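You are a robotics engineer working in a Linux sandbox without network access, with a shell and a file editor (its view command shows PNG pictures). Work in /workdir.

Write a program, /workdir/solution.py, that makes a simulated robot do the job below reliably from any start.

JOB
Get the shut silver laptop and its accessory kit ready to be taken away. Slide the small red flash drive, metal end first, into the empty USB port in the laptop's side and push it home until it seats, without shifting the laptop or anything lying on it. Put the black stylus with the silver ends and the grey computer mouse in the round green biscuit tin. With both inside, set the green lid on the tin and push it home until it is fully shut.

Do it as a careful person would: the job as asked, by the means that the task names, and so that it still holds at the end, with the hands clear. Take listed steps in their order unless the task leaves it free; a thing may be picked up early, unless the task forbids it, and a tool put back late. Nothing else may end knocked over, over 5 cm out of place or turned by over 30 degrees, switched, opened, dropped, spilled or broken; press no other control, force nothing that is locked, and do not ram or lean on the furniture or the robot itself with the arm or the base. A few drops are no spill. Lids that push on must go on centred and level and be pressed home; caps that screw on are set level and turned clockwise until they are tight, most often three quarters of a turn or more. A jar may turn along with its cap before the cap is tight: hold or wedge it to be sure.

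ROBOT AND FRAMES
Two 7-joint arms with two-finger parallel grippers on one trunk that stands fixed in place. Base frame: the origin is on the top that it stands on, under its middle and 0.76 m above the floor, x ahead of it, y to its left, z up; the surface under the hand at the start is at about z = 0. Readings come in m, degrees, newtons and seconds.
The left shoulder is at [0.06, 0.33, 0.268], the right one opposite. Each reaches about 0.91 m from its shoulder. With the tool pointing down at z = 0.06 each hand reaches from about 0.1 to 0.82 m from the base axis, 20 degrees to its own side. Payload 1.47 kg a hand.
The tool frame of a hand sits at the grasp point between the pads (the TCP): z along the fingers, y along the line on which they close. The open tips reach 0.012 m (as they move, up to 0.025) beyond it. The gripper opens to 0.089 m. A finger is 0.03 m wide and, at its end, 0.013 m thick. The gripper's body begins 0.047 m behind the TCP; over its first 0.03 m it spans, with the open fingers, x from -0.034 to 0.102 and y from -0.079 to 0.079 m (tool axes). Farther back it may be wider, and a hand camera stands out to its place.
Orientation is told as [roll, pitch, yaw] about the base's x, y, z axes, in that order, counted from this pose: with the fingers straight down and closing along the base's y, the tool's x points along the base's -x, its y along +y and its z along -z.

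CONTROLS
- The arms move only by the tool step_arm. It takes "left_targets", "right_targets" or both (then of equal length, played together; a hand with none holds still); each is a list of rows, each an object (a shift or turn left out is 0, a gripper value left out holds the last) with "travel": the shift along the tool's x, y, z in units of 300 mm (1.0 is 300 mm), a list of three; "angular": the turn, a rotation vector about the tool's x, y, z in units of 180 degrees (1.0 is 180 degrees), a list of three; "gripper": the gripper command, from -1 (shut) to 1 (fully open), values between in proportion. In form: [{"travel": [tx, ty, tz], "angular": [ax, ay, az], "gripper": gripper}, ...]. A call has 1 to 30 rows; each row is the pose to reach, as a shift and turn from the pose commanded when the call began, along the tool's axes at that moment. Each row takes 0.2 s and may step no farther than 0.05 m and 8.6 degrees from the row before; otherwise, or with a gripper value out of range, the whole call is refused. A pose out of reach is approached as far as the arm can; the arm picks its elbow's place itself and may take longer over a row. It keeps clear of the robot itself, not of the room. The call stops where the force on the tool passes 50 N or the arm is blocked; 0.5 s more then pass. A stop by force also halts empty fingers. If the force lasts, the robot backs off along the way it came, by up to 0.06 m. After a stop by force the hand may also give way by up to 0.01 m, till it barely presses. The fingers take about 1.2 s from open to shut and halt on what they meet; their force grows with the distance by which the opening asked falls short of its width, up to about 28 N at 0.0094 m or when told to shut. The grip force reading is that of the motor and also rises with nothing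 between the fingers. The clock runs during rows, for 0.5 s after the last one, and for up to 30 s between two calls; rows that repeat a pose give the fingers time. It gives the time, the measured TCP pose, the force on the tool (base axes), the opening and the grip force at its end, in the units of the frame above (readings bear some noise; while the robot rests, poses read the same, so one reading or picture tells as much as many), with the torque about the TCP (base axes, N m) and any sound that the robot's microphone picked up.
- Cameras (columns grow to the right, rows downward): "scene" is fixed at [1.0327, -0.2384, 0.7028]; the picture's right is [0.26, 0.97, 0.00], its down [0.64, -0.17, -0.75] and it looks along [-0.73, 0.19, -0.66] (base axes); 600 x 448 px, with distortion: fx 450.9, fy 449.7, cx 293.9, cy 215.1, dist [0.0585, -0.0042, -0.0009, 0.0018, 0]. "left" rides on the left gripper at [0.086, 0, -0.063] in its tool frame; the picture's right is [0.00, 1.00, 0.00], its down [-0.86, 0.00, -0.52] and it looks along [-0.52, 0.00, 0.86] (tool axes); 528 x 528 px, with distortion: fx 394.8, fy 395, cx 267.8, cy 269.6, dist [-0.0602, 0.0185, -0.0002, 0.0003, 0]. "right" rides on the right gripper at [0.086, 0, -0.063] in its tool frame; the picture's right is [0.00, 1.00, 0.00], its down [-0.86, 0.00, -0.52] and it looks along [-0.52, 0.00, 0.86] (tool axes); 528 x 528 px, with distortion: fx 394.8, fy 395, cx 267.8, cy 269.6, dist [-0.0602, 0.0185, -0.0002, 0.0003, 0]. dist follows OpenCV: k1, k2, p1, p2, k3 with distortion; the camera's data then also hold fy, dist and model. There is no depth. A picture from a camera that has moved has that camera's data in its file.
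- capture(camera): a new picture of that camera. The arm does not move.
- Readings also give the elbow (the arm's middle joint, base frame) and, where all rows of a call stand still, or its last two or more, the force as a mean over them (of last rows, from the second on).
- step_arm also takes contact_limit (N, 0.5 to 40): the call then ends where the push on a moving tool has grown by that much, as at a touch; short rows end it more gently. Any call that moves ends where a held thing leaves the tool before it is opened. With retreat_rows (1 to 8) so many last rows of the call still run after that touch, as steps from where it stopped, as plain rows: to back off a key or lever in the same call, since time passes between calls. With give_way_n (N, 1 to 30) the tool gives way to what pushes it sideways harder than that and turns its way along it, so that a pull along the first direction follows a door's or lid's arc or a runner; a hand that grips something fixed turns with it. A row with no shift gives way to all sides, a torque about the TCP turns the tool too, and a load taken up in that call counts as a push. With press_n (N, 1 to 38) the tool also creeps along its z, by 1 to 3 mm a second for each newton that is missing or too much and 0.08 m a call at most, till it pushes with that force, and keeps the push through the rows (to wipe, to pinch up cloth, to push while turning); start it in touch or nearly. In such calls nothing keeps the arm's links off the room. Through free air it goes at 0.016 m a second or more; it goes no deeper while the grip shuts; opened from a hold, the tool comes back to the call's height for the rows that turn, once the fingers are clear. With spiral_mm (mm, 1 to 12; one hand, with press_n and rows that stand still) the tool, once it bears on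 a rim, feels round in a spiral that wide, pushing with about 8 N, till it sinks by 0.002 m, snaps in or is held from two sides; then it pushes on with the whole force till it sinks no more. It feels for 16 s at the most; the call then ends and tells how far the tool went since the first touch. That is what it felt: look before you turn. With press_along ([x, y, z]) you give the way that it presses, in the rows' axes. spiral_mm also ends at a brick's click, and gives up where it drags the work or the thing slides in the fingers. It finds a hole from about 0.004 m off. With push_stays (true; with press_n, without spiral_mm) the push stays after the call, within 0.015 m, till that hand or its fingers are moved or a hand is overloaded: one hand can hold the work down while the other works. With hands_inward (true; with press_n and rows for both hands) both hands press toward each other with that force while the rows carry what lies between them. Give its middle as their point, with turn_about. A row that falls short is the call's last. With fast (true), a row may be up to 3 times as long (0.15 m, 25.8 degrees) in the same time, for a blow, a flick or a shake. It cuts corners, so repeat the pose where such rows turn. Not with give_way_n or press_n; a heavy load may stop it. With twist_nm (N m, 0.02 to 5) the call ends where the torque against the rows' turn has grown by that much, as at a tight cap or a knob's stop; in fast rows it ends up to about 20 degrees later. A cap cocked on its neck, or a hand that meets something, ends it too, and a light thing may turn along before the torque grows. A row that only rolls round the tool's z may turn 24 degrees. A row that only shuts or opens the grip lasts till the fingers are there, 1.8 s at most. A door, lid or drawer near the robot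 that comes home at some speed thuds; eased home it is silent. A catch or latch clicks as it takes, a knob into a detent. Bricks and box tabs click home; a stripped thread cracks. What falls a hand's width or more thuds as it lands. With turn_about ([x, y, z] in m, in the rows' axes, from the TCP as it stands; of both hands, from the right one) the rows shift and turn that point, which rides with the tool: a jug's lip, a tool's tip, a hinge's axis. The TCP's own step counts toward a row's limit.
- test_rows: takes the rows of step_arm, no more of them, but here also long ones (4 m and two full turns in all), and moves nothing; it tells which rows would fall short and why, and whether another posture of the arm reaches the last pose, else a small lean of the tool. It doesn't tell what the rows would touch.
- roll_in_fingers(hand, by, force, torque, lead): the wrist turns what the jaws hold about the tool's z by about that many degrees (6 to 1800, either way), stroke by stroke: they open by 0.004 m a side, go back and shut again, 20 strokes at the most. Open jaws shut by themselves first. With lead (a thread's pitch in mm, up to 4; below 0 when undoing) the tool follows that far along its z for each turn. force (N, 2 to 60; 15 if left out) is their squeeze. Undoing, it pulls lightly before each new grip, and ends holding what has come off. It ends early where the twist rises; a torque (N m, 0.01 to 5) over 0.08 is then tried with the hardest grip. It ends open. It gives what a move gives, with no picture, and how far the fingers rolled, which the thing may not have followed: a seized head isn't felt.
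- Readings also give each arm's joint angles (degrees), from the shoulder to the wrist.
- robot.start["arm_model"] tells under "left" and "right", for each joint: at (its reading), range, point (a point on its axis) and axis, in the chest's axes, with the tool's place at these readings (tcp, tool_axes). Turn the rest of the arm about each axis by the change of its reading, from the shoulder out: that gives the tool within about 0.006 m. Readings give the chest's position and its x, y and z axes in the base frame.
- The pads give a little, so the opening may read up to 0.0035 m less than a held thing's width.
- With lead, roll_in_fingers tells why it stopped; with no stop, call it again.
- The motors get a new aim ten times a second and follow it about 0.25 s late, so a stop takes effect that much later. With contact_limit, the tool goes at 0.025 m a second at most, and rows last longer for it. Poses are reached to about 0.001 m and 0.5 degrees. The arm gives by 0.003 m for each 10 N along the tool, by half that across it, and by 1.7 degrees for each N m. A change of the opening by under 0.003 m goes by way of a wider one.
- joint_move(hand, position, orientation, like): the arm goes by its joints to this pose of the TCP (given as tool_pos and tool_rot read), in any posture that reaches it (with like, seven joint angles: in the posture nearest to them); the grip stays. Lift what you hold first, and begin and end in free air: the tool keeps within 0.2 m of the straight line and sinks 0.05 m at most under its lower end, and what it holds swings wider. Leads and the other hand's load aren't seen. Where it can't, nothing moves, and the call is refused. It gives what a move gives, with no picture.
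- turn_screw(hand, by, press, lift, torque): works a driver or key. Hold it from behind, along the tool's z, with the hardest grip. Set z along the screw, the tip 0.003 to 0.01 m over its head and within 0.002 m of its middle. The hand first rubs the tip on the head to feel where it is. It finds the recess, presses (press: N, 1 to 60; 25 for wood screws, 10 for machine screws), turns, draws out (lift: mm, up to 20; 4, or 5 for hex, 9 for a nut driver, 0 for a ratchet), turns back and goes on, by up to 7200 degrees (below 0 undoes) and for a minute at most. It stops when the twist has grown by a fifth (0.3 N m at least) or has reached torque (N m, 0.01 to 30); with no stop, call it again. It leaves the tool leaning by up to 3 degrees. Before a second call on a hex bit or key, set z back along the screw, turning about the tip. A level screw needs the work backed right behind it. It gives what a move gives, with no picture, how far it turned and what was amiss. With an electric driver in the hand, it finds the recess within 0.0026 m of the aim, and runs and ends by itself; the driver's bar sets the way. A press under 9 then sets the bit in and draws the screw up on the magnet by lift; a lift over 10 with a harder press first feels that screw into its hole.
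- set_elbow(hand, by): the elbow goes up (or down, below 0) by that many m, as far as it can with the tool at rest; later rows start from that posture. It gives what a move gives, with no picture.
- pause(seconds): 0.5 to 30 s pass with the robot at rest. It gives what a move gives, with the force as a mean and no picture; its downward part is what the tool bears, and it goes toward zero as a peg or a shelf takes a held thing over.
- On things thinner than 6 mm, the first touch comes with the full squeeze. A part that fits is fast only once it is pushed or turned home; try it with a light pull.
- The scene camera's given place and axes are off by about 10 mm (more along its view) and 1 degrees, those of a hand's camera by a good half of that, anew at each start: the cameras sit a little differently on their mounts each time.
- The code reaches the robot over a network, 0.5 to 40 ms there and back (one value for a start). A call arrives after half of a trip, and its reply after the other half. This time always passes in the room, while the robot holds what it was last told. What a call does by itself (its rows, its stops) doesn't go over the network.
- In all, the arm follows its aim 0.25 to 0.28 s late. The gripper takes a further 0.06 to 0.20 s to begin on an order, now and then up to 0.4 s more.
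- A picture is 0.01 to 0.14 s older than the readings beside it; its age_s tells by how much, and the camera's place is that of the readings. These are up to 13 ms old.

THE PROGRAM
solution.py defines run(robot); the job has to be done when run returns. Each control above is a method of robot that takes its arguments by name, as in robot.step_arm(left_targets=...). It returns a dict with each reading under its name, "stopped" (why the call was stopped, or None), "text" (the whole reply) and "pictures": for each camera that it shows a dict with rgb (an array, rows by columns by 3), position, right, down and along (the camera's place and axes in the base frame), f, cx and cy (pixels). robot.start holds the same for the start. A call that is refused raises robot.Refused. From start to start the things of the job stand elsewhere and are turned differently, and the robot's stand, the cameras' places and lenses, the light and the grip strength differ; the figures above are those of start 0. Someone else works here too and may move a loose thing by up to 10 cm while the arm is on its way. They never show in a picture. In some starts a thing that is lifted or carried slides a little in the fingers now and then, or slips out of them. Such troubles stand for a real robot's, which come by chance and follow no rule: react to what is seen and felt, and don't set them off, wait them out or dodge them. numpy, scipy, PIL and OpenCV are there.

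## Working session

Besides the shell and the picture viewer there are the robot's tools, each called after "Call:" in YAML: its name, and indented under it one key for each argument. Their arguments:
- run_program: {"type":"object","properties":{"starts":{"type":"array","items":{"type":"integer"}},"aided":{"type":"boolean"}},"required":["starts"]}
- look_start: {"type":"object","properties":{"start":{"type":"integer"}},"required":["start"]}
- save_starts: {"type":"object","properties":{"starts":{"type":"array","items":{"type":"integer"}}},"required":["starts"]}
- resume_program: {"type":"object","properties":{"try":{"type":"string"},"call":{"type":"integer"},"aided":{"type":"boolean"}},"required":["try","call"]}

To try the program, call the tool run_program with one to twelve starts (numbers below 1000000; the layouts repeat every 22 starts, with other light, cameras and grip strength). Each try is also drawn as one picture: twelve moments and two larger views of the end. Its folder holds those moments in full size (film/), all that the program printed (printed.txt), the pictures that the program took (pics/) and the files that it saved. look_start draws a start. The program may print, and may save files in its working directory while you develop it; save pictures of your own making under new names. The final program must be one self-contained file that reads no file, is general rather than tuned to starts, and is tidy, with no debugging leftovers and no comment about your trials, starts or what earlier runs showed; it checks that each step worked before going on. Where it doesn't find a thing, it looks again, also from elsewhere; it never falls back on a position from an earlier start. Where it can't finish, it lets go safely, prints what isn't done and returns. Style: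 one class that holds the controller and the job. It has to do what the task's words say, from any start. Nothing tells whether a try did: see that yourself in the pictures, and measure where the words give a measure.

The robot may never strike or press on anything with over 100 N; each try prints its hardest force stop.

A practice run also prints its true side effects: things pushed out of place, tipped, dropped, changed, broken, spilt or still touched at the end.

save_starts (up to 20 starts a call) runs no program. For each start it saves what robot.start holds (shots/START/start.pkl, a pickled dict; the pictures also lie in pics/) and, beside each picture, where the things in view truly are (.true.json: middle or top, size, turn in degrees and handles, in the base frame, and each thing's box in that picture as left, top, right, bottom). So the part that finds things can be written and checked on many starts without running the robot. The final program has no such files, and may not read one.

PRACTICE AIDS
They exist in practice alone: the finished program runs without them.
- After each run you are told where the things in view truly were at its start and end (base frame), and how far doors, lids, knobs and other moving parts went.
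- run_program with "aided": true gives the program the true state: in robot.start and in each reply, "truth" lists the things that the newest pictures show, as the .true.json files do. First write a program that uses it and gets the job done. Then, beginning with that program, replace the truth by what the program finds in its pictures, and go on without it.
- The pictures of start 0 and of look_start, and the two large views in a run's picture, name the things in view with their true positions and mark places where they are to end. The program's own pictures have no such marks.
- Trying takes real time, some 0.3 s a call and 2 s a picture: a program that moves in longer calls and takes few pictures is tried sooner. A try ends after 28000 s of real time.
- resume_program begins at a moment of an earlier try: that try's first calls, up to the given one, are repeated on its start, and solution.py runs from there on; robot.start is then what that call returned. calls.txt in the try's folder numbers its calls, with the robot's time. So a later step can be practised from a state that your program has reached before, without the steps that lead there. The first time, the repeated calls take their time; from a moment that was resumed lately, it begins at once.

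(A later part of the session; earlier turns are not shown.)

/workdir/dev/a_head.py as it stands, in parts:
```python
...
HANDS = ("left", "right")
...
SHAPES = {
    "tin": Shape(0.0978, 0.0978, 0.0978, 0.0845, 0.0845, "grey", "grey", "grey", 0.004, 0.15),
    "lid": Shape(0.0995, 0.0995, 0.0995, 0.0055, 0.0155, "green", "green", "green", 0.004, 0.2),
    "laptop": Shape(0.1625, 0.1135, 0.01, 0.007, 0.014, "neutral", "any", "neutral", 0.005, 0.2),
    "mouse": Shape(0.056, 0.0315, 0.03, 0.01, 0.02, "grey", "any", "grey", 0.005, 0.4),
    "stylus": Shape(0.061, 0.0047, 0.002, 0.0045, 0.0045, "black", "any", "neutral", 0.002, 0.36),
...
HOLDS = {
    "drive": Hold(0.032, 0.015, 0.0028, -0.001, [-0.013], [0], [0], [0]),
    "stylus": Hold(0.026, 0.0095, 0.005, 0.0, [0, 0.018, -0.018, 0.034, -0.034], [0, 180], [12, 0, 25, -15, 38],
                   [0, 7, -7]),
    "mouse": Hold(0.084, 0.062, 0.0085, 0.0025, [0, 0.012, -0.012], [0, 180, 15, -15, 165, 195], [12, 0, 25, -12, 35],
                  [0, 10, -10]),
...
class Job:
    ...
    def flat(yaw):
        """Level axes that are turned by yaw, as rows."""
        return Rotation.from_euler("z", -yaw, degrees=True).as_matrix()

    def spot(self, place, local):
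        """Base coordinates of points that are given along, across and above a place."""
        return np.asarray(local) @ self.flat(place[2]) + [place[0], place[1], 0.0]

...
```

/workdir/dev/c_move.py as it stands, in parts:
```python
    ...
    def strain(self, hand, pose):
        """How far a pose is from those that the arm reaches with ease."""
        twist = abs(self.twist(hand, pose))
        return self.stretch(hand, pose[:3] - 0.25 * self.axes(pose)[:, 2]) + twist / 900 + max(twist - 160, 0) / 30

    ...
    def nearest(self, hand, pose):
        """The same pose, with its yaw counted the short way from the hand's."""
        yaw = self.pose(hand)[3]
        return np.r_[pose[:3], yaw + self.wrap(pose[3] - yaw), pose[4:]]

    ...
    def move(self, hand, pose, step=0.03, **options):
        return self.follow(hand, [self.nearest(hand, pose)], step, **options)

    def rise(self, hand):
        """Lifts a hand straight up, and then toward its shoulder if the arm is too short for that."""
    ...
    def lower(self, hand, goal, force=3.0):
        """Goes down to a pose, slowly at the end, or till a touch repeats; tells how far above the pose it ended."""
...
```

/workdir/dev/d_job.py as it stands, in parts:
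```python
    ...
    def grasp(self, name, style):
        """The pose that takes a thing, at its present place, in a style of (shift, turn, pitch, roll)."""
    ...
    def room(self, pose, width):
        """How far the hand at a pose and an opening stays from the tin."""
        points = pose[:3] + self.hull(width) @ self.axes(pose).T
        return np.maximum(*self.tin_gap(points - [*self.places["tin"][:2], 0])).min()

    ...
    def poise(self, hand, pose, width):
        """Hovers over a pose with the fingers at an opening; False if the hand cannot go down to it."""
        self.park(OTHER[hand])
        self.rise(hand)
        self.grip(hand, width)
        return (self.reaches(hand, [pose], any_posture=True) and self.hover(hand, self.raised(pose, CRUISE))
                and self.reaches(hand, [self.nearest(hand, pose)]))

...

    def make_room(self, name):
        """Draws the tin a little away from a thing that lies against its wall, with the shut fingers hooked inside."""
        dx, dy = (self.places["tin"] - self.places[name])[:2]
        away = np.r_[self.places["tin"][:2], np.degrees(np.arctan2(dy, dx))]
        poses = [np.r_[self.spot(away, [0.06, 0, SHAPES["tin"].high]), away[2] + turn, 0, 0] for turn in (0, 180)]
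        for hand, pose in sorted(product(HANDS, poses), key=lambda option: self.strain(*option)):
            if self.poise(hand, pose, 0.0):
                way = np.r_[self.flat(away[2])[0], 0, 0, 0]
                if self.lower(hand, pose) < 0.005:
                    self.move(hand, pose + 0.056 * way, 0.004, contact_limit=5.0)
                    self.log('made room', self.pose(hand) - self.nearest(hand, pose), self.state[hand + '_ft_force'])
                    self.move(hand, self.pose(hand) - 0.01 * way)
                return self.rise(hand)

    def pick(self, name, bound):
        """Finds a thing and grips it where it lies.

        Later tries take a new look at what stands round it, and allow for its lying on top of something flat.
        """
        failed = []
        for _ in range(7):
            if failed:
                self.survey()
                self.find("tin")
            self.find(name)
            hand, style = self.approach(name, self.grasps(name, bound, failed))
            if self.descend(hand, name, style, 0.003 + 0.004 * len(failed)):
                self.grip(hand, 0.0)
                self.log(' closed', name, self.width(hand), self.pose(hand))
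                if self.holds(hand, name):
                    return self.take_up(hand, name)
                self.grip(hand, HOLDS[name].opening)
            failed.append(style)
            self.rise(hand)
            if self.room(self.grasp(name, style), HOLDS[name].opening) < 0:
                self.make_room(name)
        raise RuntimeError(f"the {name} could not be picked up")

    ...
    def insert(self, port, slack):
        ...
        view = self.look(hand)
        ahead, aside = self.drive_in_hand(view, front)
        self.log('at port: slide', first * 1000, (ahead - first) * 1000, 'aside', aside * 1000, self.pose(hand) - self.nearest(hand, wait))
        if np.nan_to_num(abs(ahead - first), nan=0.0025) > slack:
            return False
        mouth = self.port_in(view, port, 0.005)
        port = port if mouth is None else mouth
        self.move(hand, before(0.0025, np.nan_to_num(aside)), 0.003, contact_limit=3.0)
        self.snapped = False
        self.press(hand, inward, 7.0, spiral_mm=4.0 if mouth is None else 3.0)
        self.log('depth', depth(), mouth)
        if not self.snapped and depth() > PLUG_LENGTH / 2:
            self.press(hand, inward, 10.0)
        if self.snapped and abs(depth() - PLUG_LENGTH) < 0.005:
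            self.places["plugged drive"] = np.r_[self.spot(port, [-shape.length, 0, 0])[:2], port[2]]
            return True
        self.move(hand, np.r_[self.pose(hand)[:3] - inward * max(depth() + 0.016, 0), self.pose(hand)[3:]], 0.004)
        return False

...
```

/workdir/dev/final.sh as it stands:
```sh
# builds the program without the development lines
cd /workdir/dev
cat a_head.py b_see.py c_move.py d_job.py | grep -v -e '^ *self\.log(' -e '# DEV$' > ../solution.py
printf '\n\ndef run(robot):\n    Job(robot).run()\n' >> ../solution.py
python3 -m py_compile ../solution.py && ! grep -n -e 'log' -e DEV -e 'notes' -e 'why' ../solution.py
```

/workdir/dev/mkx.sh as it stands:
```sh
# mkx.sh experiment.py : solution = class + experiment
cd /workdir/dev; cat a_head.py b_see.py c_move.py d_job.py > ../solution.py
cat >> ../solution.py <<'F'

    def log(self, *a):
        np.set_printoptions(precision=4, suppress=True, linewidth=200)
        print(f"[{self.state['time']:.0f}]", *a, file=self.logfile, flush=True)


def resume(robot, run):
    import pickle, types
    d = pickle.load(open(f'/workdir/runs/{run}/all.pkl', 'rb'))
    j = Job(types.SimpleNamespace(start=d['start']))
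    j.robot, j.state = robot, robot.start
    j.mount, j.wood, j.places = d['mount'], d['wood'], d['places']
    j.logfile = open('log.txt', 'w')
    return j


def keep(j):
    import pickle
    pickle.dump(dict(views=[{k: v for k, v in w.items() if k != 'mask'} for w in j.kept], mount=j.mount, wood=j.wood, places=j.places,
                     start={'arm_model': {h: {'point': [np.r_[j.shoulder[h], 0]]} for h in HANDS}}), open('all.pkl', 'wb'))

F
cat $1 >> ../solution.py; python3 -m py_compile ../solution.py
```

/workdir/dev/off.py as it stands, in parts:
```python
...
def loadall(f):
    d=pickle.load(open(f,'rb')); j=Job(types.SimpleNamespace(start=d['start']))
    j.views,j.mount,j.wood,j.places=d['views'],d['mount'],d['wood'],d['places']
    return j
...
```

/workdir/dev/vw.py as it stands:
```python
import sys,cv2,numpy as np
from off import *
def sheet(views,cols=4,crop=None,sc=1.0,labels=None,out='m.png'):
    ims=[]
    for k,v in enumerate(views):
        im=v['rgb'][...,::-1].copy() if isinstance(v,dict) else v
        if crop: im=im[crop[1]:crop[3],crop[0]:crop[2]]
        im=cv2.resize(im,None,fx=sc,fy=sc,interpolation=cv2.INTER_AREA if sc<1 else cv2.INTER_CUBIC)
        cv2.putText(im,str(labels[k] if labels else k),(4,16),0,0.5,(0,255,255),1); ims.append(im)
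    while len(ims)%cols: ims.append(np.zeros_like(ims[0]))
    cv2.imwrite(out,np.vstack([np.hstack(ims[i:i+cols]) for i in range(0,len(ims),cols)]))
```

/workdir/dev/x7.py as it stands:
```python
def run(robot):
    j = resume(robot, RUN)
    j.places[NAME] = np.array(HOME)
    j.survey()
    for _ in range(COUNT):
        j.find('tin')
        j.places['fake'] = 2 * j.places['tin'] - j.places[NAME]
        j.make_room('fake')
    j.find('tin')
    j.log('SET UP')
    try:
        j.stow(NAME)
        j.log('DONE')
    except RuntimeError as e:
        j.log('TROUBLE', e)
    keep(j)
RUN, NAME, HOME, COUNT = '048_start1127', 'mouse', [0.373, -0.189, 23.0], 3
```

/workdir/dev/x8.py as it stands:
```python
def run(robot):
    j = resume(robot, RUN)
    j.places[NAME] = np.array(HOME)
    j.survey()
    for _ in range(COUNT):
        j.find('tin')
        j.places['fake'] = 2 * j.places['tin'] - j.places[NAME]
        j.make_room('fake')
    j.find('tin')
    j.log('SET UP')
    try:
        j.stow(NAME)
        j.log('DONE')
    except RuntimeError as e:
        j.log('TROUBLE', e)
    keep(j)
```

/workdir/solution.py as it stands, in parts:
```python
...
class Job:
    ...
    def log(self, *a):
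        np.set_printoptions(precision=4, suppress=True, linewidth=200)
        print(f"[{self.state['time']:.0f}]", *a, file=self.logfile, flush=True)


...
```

Call:
resume_program:
  try: "048_start1127"
  call: 149

```text
start 1127: the program ran to its end; ended at 520 s after 190 calls; force stops 0; side effects: tin was pushed out of place; picture: runs/051_start1127/film.png
truly, at the start (base frame, m): stylus middle [0.162, -0.213, 0.005], turned -109.0 degrees; tin top [0.298, 0.012, 0.004], turned 174.0 degrees; computer mouse middle [0.373, -0.189, 0.019], turned -67.0 degrees; biscuit tin middle [0.298, 0.012, 0.043], turned 174.0 degrees; kitchen scale tare button middle [0.503, 0.135, 0.06], slid to -0.0 (shut 0.0, open 0.002); kitchen scale middle [0.589, 0.19, 0.053], turned -90.0 degrees; laptop lid middle [0.548, 0.15, 0.014], turned to -0.0 degrees (shut 0.0, open 105.0); notebook middle [0.59, 0.19, 0.037], turned 0.0 degrees; lid middle [0.28, 0.31, 0.017], turned -90.0 degrees; memory card middle [0.342, -0.315, 0.001], turned -20.0 degrees; laptop middle [0.55, 0.15, 0.007], turned -85.0 degrees; notebook middle [0.59, 0.19, 0.025], turned 0.0 degrees; flash drive middle [0.486, -0.12, 0.004], turned -90.0 degrees; mug middle [0.48, -0.41, 0.053], turned 115.0 degrees; stylus middle [0.262, -0.41, 0.005], turned -82.0 degrees; memory card middle [0.625, -0.002, 0.009], turned 5.0 degrees
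truly, at the end (base frame, m): stylus middle [0.37, -0.031, 0.009], turned -73.0 degrees; tin top [0.321, -0.05, 0.004], turned 174.0 degrees; computer mouse middle [0.313, -0.022, 0.023], turned -23.0 degrees; biscuit tin middle [0.321, -0.05, 0.043], turned 174.0 degrees; kitchen scale tare button middle [0.503, 0.135, 0.06], slid to -0.0 (shut 0.0, open 0.002); laptop lid middle [0.548, 0.15, 0.014], turned to -0.0 degrees (shut 0.0, open 105.0); lid middle [0.28, 0.31, 0.017], turned -90.0 degrees; memory card middle [0.342, -0.315, 0.001], turned -20.0 degrees; laptop middle [0.55, 0.15, 0.007], turned -85.0 degrees; kitchen scale middle [0.589, 0.19, 0.053], turned -90.0 degrees; memory card middle [0.625, -0.002, 0.009], turned 5.0 degrees; notebook middle [0.59, 0.19, 0.037], turned 0.0 degrees
truly, parts that move: kitchen scale tare button slides from 0 (shut) to 2 (open) mm: -0 at the start, -0 to -0 on the way, -0 at the end; laptop lid turns from 0 (shut) to 105 (open) degrees: -0 at the start, -0 to -0 on the way, -0 at the end; kitchen timer dial turns from 0 (shut) to 355 (open) degrees: 0 at the start, 0 to 0 on the way, 0 at the end
```

```bash
cd /workdir; cut -c1-175 runs/051_start1127/log.txt
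```

```text
[284]   locate tin True [0.298  0.0127 0.0001] 0.99/1.00 0.99/1.00
[308]   stop left [  0.3338  -0.0822   0.0851 110.4      0.      -0.2   ] stopped in row 13 (left hand): the force on the tool changed by as much as was asked; the  None
[308] made room [ 0.0149 -0.0386  0.0006  0.0049  0.     -0.2   ] [0.1, 0.1, 0.4]
[318]   locate tin True [ 0.3067 -0.0133 -0.    ] 0.99/1.00 0.62/1.00
[339] made room [ 0.0201 -0.0518 -0.0004 -0.1669 -0.3     0.1   ] [-0.8, 1.4, 0.3]
[348]   locate tin True [ 0.3203 -0.0493  0.    ] 0.78/0.90 0.62/0.90
[367] made room [ 0.0202 -0.0522 -0.0001 -0.0558 -0.1     0.1   ] [-0.6, 1.8, 0.4]
[374]   locate tin True [ 0.3347 -0.0853 -0.    ] 0.73/0.86 0.62/0.86
[374] SET UP
[378]   locate mouse True [ 0.3781 -0.2016 28.6654] 0.53/0.79 0.62/0.79
[387] approach mouse right (-0.012, 195, 35, 10) (np.float64(16.31), np.float64(0.0), np.float64(-0.021), 0) [ -9. -49.  10. 158.  46.  61. -68.]
[389]   locate mouse True [ 0.377  -0.2009 28.4299] 0.52/0.78 0.62/0.78
[389]  descend mouse shift [-1.0795  0.8032  0.     -0.2355  0.      0.    ]
[392]   stop right [   0.3636   -0.2132    0.0956 -136.1      35.        9.7   ] stopped in row 3 (right hand): the force on the tool changed by as much as was asked; the  Non
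[393]   stop right [   0.3638   -0.2137    0.095  -136.       35.        9.8   ] stopped in row 1 (right hand): the force on the tool changed by as much as was asked; the  Non
[417] made room [-0.0192  0.0522  0.0003  0.0966  0.      0.4   ] [0.5, -1.9, 1.1]
[476]   locate tin True [ 0.3214 -0.0504  0.    ] 1.00/1.00 0.62/1.00
[479]   locate mouse True [ 0.378  -0.2025 27.0273] 0.90/0.96 0.90/0.96
[486] approach mouse right (0, 195, 25, 10) (np.float64(2.46), np.float64(0.0), np.float64(0.007), 0) [-13. -42.  17. 150.  40.  64. -58.]
[488]   locate mouse True [ 0.3777 -0.2016 26.1151] 0.90/0.90 0.90/0.90
[488]  descend mouse shift [-0.4074  1.0075  0.     -0.9122  0.      0.    ]
[496]   locate mouse True [ 0.3778 -0.2027 22.8215] 0.72/0.91 0.72/0.90
[496]  descend mouse shift [-0.1542 -1.0044 -0.     -3.2936  0.      0.    ]
[498]  closed mouse 0.0619 [   0.375    -0.2068    0.0368 -139.       24.9       9.9   ]
[498] berth mouse 0.48 (np.float64(0.5521950775518084), array([   0.32  ,   -0.0235,    0.0525, -109.    ,   13.    ,    9.9   ]))
[503]   locate tin True [ 0.3206 -0.0499  0.    ] 0.42/0.67 0.62/0.67
[509]   stop right [   0.3192   -0.0228    0.0549 -108.9      12.8      10.    ] stopped in row 5 (right hand): the force on the tool changed by as much as was asked; the  Non
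[509]  lowered 0.002389426038070762 0.0619
[520]   locate tin True [ 0.3214 -0.0502  0.    ] 0.98/1.00 0.98/1.00
[520] in tin mouse 0.97 [-0.008  0.028 64.   ]
[520] DONE
```

```bash
cd /workdir/dev; python3 - <<'E'
s=open('d_job.py').read()
old=s[s.index("    def make_room("):s.index("    def pick(")]
new='''    def make_room(self, name):
        """Draws the tin under 4 cm away from a thing that lies against it, with the shut fingers hooked inside."""
        dx, dy = (self.places["tin"] - self.places[name])[:2]
        away = np.r_[self.places["tin"][:2], np.degrees(np.arctan2(dy, dx))]
        way = np.r_[self.flat(away[2])[0], 0, 0, 0]
        poses = [np.r_[self.spot(away, [0.06, 0, SHAPES["tin"].high]), away[2] + turn, 0, 0] for turn in (0, 180)]
        for hand, pose in sorted(product(HANDS, poses), key=lambda option: self.strain(*option)):
            if self.poise(hand, pose, 0.0):
                if self.lower(hand, pose) < 0.005:
                    self.tin_drawn = True
                    if not self.move(hand, pose + 0.056 * way, 0.004, contact_limit=5.0):
                        self.move(hand, pose + 0.056 * way, 0.004, contact_limit=5.0)
                    self.log('made room', self.pose(hand) - self.nearest(hand, pose), self.state[hand + '_ft_force'])
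                    self.move(hand, self.pose(hand) - 0.01 * way)
                return self.rise(hand)

'''
s=s.replace(old,new)
s=s.replace('''            if self.room(self.grasp(name, style), HOLDS[name].opening) < 0:
''','''            if not self.tin_drawn and self.room(self.grasp(name, style), HOLDS[name].opening) < 0:
''')
open('d_job.py','w').write(s)
s=open('a_head.py').read()
s=s.replace('''        self.snapped = False
''','''        self.snapped = False
        self.tin_drawn = False
''')
open('a_head.py','w').write(s)
E
sed -i "s/    j.log('SET UP')/    j.log('SET UP'); j.tin_drawn = False/" x8.py
cp x8.py x7.py; echo "RUN, NAME, HOME, COUNT = '048_start1126', 'stylus', [0.3415, 0.004, 92.0], 1" >> x7.py; sh mkx.sh x7.py; grep -n -e 'depth' -e 'locate stylus' ../runs/048_start1126/log.txt | cut -c1-100;  awk '$2>=160 && $2<=178' ../runs/048_start1126/calls.txt
```

```text
5:[52]   locate stylus True [ 0.3409  0.0061 91.5591] 0.91/0.91 0.30/0.48
29:[166] depth 0.010326956710625317 [ 0.6521 -0.0043 94.9952]
30:[177]   locate stylus True [ 0.3415  0.0045 91.1402] 0.93/0.81 0.93/0.81
32:[186]   locate stylus True [ 0.3411  0.0046 91.5073] 0.81/0.69 0.81/0.79
34:[195]   locate stylus True [ 0.3409  0.0039 91.8458] 0.79/0.81 0.79/0.81
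105 160.2 s step_arm
106 166.0 s step_arm
107 167.5 s step_arm
108 169.7 s step_arm
109 173.1 s joint_move
110 176.3 s joint_move
111 177.3 s pause
112 177.3 s capture
```

Call:
resume_program:
  try: "048_start1126"
  call: 108

```text
start 1126: the program ran to its end; ended at 410 s after 163 calls; force stops 0; side effects: none; picture: runs/052_start1126/film.png
truly, at the start (base frame, m): stylus middle [0.343, 0.005, 0.005], turned -88.0 degrees; tin top [0.208, -0.008, 0.004], turned 83.0 degrees; computer mouse middle [0.455, -0.281, 0.019], turned -98.0 degrees; biscuit tin middle [0.208, -0.008, 0.043], turned 83.0 degrees; flash drive middle [0.486, -0.12, 0.004], turned -90.0 degrees; memory card middle [0.342, -0.315, 0.001], turned -20.0 degrees; kitchen scale tare button middle [0.503, 0.135, 0.06], slid to -0.0 (shut 0.0, open 0.002); mug middle [0.48, -0.41, 0.053], turned 115.0 degrees; stylus stand middle [0.575, -0.31, 0.025], turned -90.0 degrees; pencil middle [0.669, -0.344, 0.089], turned -9.0 degrees; lid middle [0.28, 0.31, 0.017], turned -90.0 degrees; coaster middle [0.487, -0.426, 0.003], turned -90.0 degrees; kitchen scale middle [0.589, 0.19, 0.053], turned -90.0 degrees; pen middle [0.683, -0.372, 0.075], turned 49.0 degrees; marker pen middle [0.697, -0.333, 0.072], turned 37.0 degrees; laptop lid middle [0.548, 0.15, 0.014], turned to -0.0 degrees (shut 0.0, open 105.0)
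truly, at the end (base frame, m): stylus middle [0.172, 0.013, 0.01], turned -127.0 degrees; tin top [0.209, -0.005, 0.004], turned 83.0 degrees; computer mouse middle [0.455, -0.281, 0.019], turned -98.0 degrees; biscuit tin middle [0.209, -0.005, 0.043], turned 83.0 degrees; kitchen scale tare button middle [0.503, 0.135, 0.06], slid to -0.0 (shut 0.0, open 0.002); lid middle [0.28, 0.31, 0.017], turned -90.0 degrees; laptop lid middle [0.548, 0.15, 0.014], turned to -0.0 degrees (shut 0.0, open 105.0); laptop middle [0.55, 0.15, 0.007], turned -85.0 degrees
truly, parts that move: kitchen scale tare button slides from 0 (shut) to 2 (open) mm: -0 at the start, -0 to -0 on the way, -0 at the end; laptop lid turns from 0 (shut) to 105 (open) degrees: -0 at the start, -0 to -0 on the way, -0 at the end; kitchen timer dial turns from 0 (shut) to 355 (open) degrees: 0 at the start, 0 to 0 on the way, 0 at the end
```

```bash
cd /workdir; cut -c1-175 runs/052_start1126/log.txt;  cd dev; python3 - <<'E'
from vw import *
j=loadall('../runs/052_start1126/all.pkl')
for k,v in enumerate(j.views[14:],14):
    if k<20 or k>len(j.views)-8: print(k,v['hand'],v['pose'])
sheet(j.views[15:18]+j.views[-5:-3]+j.views[-1:],3,None,0.7)
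E
```

```text
[229]   locate tin True [ 0.2081 -0.0079  0.0001] 0.95/1.00 0.95/1.00
[251] made room [ 0.0563  0.0055  0.0008 -0.1056 -0.5     0.1   ] [-1.7, -0.7, 1.7]
[262]   locate tin True [ 0.247  -0.0035  0.0001] 1.00/1.00 0.62/1.00
[262] SET UP
[268]   locate stylus True [ 0.3498  0.0048 88.7192] 0.52/0.77
[275] approach stylus left (0.034, 0, 38, -7) (np.float64(12.2), np.float64(4.3), np.float64(-0.014), 0) [ 58. -26. -28. 141.  31.  54. -80.]
[278]   locate stylus True [ 0.3493  0.0038 89.0775] 0.56/0.74 0.62/0.71
[278]  descend stylus shift [-0.7924 -0.979   0.      0.3583  0.      0.    ]
[280]   stop left [ 0.354   0.0518  0.1094 88.4    37.9    -6.8   ] stopped in row 2 (left hand): the force on the tool changed by as much as was asked; the c None
[281]   stop left [ 0.3542  0.052   0.109  88.4    37.8    -6.8   ] stopped in row 1 (left hand): the force on the tool changed by as much as was asked; the c None
[301] made room [-0.0552 -0.0039 -0.0015 -0.0343  0.2    -0.4   ] [1.7, -0.4, 0.4]
[366]   locate tin True [ 0.2096 -0.0041 -0.0002] 1.00/1.00
[372]   locate stylus True [ 0.35    0.0053 88.8961] 0.97/0.74 0.97/0.76
[379] approach stylus left (0.034, 0, 38, 0) (np.float64(1.48), np.float64(0.2), np.float64(0.009), 0) [ 45. -30. -14. 147.  36.  47. -81.]
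[382]   locate stylus True [ 0.3493  0.0048 89.0778] 0.97/0.86 0.97/0.86
[382]  descend stylus shift [-0.879  -0.5084  0.      0.1817  0.      0.    ]
[390]   locate stylus True [ 0.3494  0.0038 89.3593] 0.78/0.84 0.78/0.82
[390]  descend stylus shift [-0.1558 -0.9797  0.      0.2815  0.      0.    ]
[392]  closed stylus 0.0096 [ 0.3504  0.0534  0.0302 89.2    38.1    -0.1   ]
[392] berth stylus 1.0 (np.float64(0.38305196592905877), array([  0.1967,   0.0327,   0.0764, 419.2   ,  13.    , -12.    ]))
[396]   locate tin True [ 0.2096 -0.0047 -0.0001] 0.48/0.55 0.62/0.55
[402]  lowered -0.0010882070211232497 0.0096
[410]   locate tin True [ 0.2097 -0.0043 -0.    ] 0.98/1.00 0.98/1.00
[410] in tin stylus 1.0 [-0.04  0.02 52.  ]
[410] DONE
14 left [   0.16   -0.02    0.3  -166.1    23.9     0.1 ]
15 left [ 0.25  0.02  0.3  33.9  23.9   0.  ]
16 left [   0.3    -0.02    0.3  -149.1    24.      0.2 ]
17 left [ 0.36  0.05  0.14 88.4  37.9  -6.7 ]
18 right [ 0.4  -0.25  0.3  85.   10.   -0.1 ]
19 right [  0.33  -0.13   0.34 180.     0.     0.  ]
31 left [   0.38    0.52    0.34 -180.      5.1     0.  ]
32 left [ 0.28  0.03  0.3  39.6  24.   -0.1 ]
33 left [   0.31   -0.02    0.3  -148.3    24.1    -0.2 ]
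34 left [ 0.35  0.06  0.15 88.7  38.1   0.  ]
35 left [ 0.35  0.05  0.03 89.2  38.1  -0.1 ]
36 left [  0.2    0.03   0.17  59.1   13.1  -12.1 ]
37 left [ 0.25  0.02  0.3  34.   24.1   0.1 ]
```

View /workdir/dev/m.png

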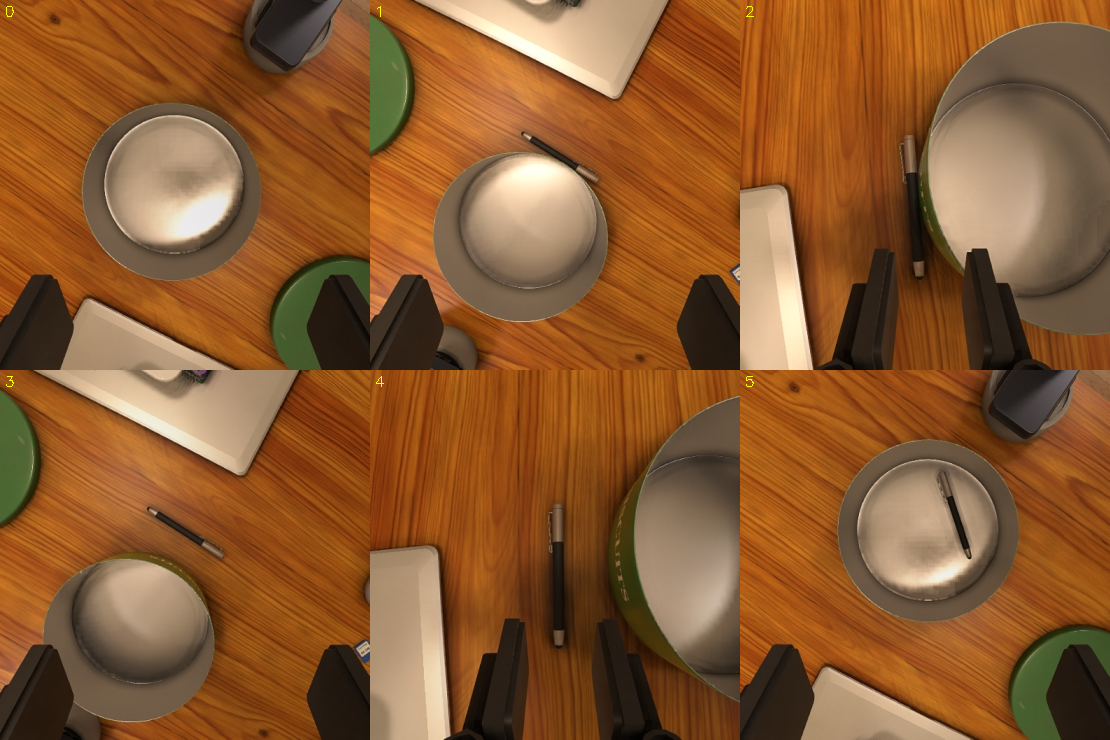

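```bash
cd /workdir; sh dev/final.sh; awk 'length>120' solution.py; wc -l solution.py; grep -n -e 'open(' -e pickle -e 'print(' -e '^class ' -e '^def ' solution.py; sed -n '/def room/,/def stays/p;/def make_room/,/def let_go/p;/def seat_lid/,$p' solution.py
```

```text
195:        tint, cool, light = np.log(green / red * wood[0] / wood[1]), blue / green, green / wood[1]
348:        """Fits the lid to the green in the views however it lies, notes its place and gives its height and axes."""
374:        shade = np.log(self.colours(view, grid).sum(axis=0))
412:        slope = ndimage.gaussian_gradient_magnitude(np.log(self.colours(view, floor).sum(axis=0)), 1.0)
801:        """Opens the fingers a little, notes where the load is left and lifts the hand clear."""
1085 solution.py
67:class Job:
1074:                print(f"Stopped because {trouble}. Not done: {', '.join(what for what, _ in steps[number:])}.")
1081:        print("The drive is plugged in, and the tin is shut with the stylus and the mouse inside.")
1084:def run(robot):
    def room(self, pose, width):
        """How far the hand at a pose and an opening stays from the tin."""
        points = pose[:3] + self.hull(width) @ self.axes(pose).T
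        return np.maximum(*self.tin_gap(points - [*self.places["tin"][:2], 0])).min()

    def grasps(self, name, bound, failed):
        """Hands and styles for taking a thing to where it is bound, the best first and unlike those that failed."""
        hold = HOLDS[name]
        styles = list(product(hold.shifts, hold.turns, hold.pitches, hold.rolls))
        poses = [self.grasp(name, style) for style in styles]
        hull, options = self.hull(hold.opening), []
        for style, pose, crowding in zip(styles, poses, self.crowding(name, poses, hold.opening)):
            points, room = pose[:3] + hull @ self.axes(pose).T, self.room(pose, hold.opening)
            shift, turn, pitch, roll = style
            cost = (crowding / 12 + 500 * max(0.006 - room, 0) + 40 * self.intrusion(points)
                    + 15 * abs(shift) + abs(self.wrap(turn, 30 if name == "lid" else 180)) / 15
                    + abs(pitch - hold.pitches[0]) / 40 + abs(roll) / 12
                    + sum(0.3 * (turn == other[1]) * (1 + (style == other)) for other in failed))
            options += [(cost + self.strain(hand, pose) + self.stretch(hand, bound), hand, style) for hand in HANDS]
        return [option[1:] for option in sorted(options)]

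    def poise(self, hand, pose, width):
        """Hovers over a pose with the fingers at an opening; False if the hand cannot go down to it."""
        self.park(OTHER[hand])
        self.rise(hand)
        self.grip(hand, width)
        return (self.reaches(hand, [pose], any_posture=True) and self.hover(hand, self.raised(pose, CRUISE))
                and self.reaches(hand, [self.nearest(hand, pose)]))

    def approach(self, name, grasps):
        """Hovers over the first grasp that its hand can go down to, and returns that hand and the grasp's style."""
        for hand, style in grasps[:150]:
            if self.poise(hand, self.grasp(name, style), HOLDS[name].opening):
                return hand, style
        raise RuntimeError(f"the {name} is out of reach")

    def stays(self, hand, name, style, slack, strictness):
    def make_room(self, name):
        """Draws the tin under 4 cm away from a thing that lies against it, with the shut fingers hooked inside."""
        dx, dy = (self.places["tin"] - self.places[name])[:2]
        away = np.r_[self.places["tin"][:2], np.degrees(np.arctan2(dy, dx))]
        way = np.r_[self.flat(away[2])[0], 0, 0, 0]
        poses = [np.r_[self.spot(away, [0.06, 0, SHAPES["tin"].high]), away[2] + turn, 0, 0] for turn in (0, 180)]
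        for hand, pose in sorted(product(HANDS, poses), key=lambda option: self.strain(*option)):
            if self.poise(hand, pose, 0.0):
                if self.lower(hand, pose) < 0.005:
                    self.tin_drawn = True
                    if not self.move(hand, pose + 0.056 * way, 0.004, contact_limit=5.0):
                        self.move(hand, pose + 0.056 * way, 0.004, contact_limit=5.0)
                    self.move(hand, self.pose(hand) - 0.01 * way)
                return self.rise(hand)

    def pick(self, name, bound):
        """Finds a thing and grips it where it lies.

        Later tries take a new look at what stands round it, and allow for its lying on top of something flat.
        """
        failed = []
        for _ in range(7):
            if failed:
                self.survey()
                self.find("tin")
            self.find(name)
            hand, style = self.approach(name, self.grasps(name, bound, failed))
            if self.descend(hand, name, style, 0.003 + 0.004 * len(failed)):
                self.grip(hand, 0.0)
                if self.holds(hand, name):
                    return self.take_up(hand, name)
                self.grip(hand, HOLDS[name].opening)
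            failed.append(style)
            self.rise(hand)
            if not self.tin_drawn and self.room(self.grasp(name, style), HOLDS[name].opening) < 0:
                self.make_room(name)
        raise RuntimeError(f"the {name} could not be picked up")

    def let_go(self):
    def seat_lid(self):
        """Carries the lid to the tin, feels it over the rim and pushes it down by its knob; True once it is down."""
        hand, name, taken = self.load
        middle = ([*self.places[name][:2], 0] - taken[:3]) @ self.axes(taken) * [1, 0, 1]
        goals = [taken + [0, 0, 0, turn, 0, 0] for turn in range(-180, 180, 15)]
        for goal in goals:
            goal[:3] = [*self.places["tin"][:2], LID_RISE] - self.axes(goal) @ middle
        goals.sort(key=lambda goal: self.strain(hand, goal) + abs(goal[3] - taken[3]) / 300)
        self.snapped = False
        goal = self.carry(hand, goals, CARRY + 0.01)
        for spiral in (4.0, 6.0, 8.0, 10.0):
            if goal is None or not self.holds(hand, name):
                return False
            self.move(hand, self.raised(goal, self.pose(hand)[2] + 0.008))
            on_rim = self.lower(hand, self.raised(goal, goal[2] + 0.006)) > 0.003
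            self.press(hand, -UP, 14.0, **({"spiral_mm": spiral} if on_rim else {}))
            if self.snapped:
                return True
            if self.pose(hand)[2] < goal[2] + 0.005:
                goal[:2] = self.pose(hand)[:2]
        return self.pose(hand)[2] < goal[2] + 0.005

    def press_home(self, hand):
        """Presses the lid with the tips of the open fingers, whose height then tells whether it is fully shut."""
        self.grip(hand, HOLDS["lid"].opening)
        pose = self.pose(hand)
        home = self.raised(pose, LID_RISE + LID_TOP - (self.hull(self.width(hand)) @ self.axes(pose)[2]).min())
        if self.lower(hand, home) < 0.005:
            self.press(hand, -UP, 16.0)
        if self.pose(hand)[2] - home[2] < (0.003 if self.snapped else 0.001):
            return True
        self.move(hand, self.raised(self.pose(hand), self.pose(hand)[2] + 0.003))
        self.grip(hand, 0.0)
        return False

    def tilted_grasps(self, height, tilt):
        """Hands and poses for taking a lid that lies at a height and tilt, and each pose as it is for a level lid."""
        hold, foot, options = HOLDS["lid"], np.r_[self.places["lid"][:2], 0.0], []
        for turn, pitch in product(range(0, 360, 15), hold.pitches):
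            level = self.grasp("lid", (0, turn, pitch, 0))
            pose = self.posed(foot + height * UP + tilt @ (level[:3] - foot), tilt @ self.axes(level))
            points = pose[:3] + self.hull(hold.opening) @ self.axes(pose).T
            cost = 40 * self.intrusion(points) + abs(pitch) / 40 + abs(pose[5]) / 12
            options += [(cost + self.strain(hand, pose), hand, pose, level) for hand in HANDS]
        return [option[1:] for option in sorted(options, key=lambda option: option[0])]

    def retake_lid(self, home):
        """Grips a lid that has fallen onto something, as if it had been taken at its home place on the desk.

        False if it lies flat on the desk or is not seen, which leaves it to be picked up in the usual way.
        """
        for _ in range(3):
            height, tilt = self.fallen_lid(self.survey())
            if height is None or height < 0.005:
                return False
            for hand, pose, level in self.tilted_grasps(height, tilt)[:60]:
                if self.poise(hand, pose, HOLDS["lid"].opening):
                    self.move(hand, self.raised(pose, pose[2] + 0.06))
                    self.lower(hand, pose, 2.0)
                    self.grip(hand, 0.0)
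                    if self.holds(hand, "lid"):
                        level[:2] += (home - self.places["lid"])[:2]
                        self.places["lid"], self.load = home, Load(hand, "lid", level)
                        return True
                    self.grip(hand, HOLDS["lid"].opening)
                    break
        raise RuntimeError("the fallen lid could not be picked up")

    def shut_tin(self):
        self.pick("lid", self.places["tin"])
        for _ in range(6):
            hand, home = self.load.hand, self.places["lid"]
            on_tin = np.linalg.norm(self.pose(hand)[:2] - self.places["tin"][:2]) < 0.02
            if (on_tin and self.press_home(hand)) or (self.seat_lid() and self.press_home(hand)):
                self.places["shut lid"] = self.places["tin"]
                return self.let_go()
            self.set_down()
            if not self.retake_lid(home):
                self.find("tin")
                self.pick("lid", self.places["tin"])
        raise RuntimeError("the lid would not shut")

    # ---------------------------------------------------------------- the job

    def prepare(self):
        views = self.survey()
        self.calibrate()
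        for name in THINGS:
            if not self.locate(name, views):
                self.find(name)

    def review(self):
        """Looks from above at the lid and the drive, which must have stayed where they were put."""
        for name in ("shut lid", "plugged drive"):
            place = self.places[name]
            if not self.inspect(name) or np.linalg.norm(self.places[name][:2] - place[:2]) > 0.01:
                raise RuntimeError(f"the {name} is not seen in its place")

    def run(self):
        steps = [("find the things", self.prepare),
                 ("plug in the flash drive", self.plug_in),
                 ("put the stylus in the tin", lambda: self.stow("stylus")),
                 ("put the mouse in the tin", lambda: self.stow("mouse")),
                 ("shut the tin", self.shut_tin),
                 ("confirm the result", self.review)]
        for number, (_, step) in enumerate(steps):
            try:
                step()
            except (RuntimeError, ValueError, self.robot.Refused) as trouble:
                print(f"Stopped because {trouble}. Not done: {', '.join(what for what, _ in steps[number:])}.")
                with suppress(self.robot.Refused):
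                    if self.load:
                        self.set_down()
                    for hand in HANDS:
                        self.rise(hand)
                return
        print("The drive is plugged in, and the tin is shut with the stylus and the mouse inside.")


def run(robot):
    Job(robot).run()
```

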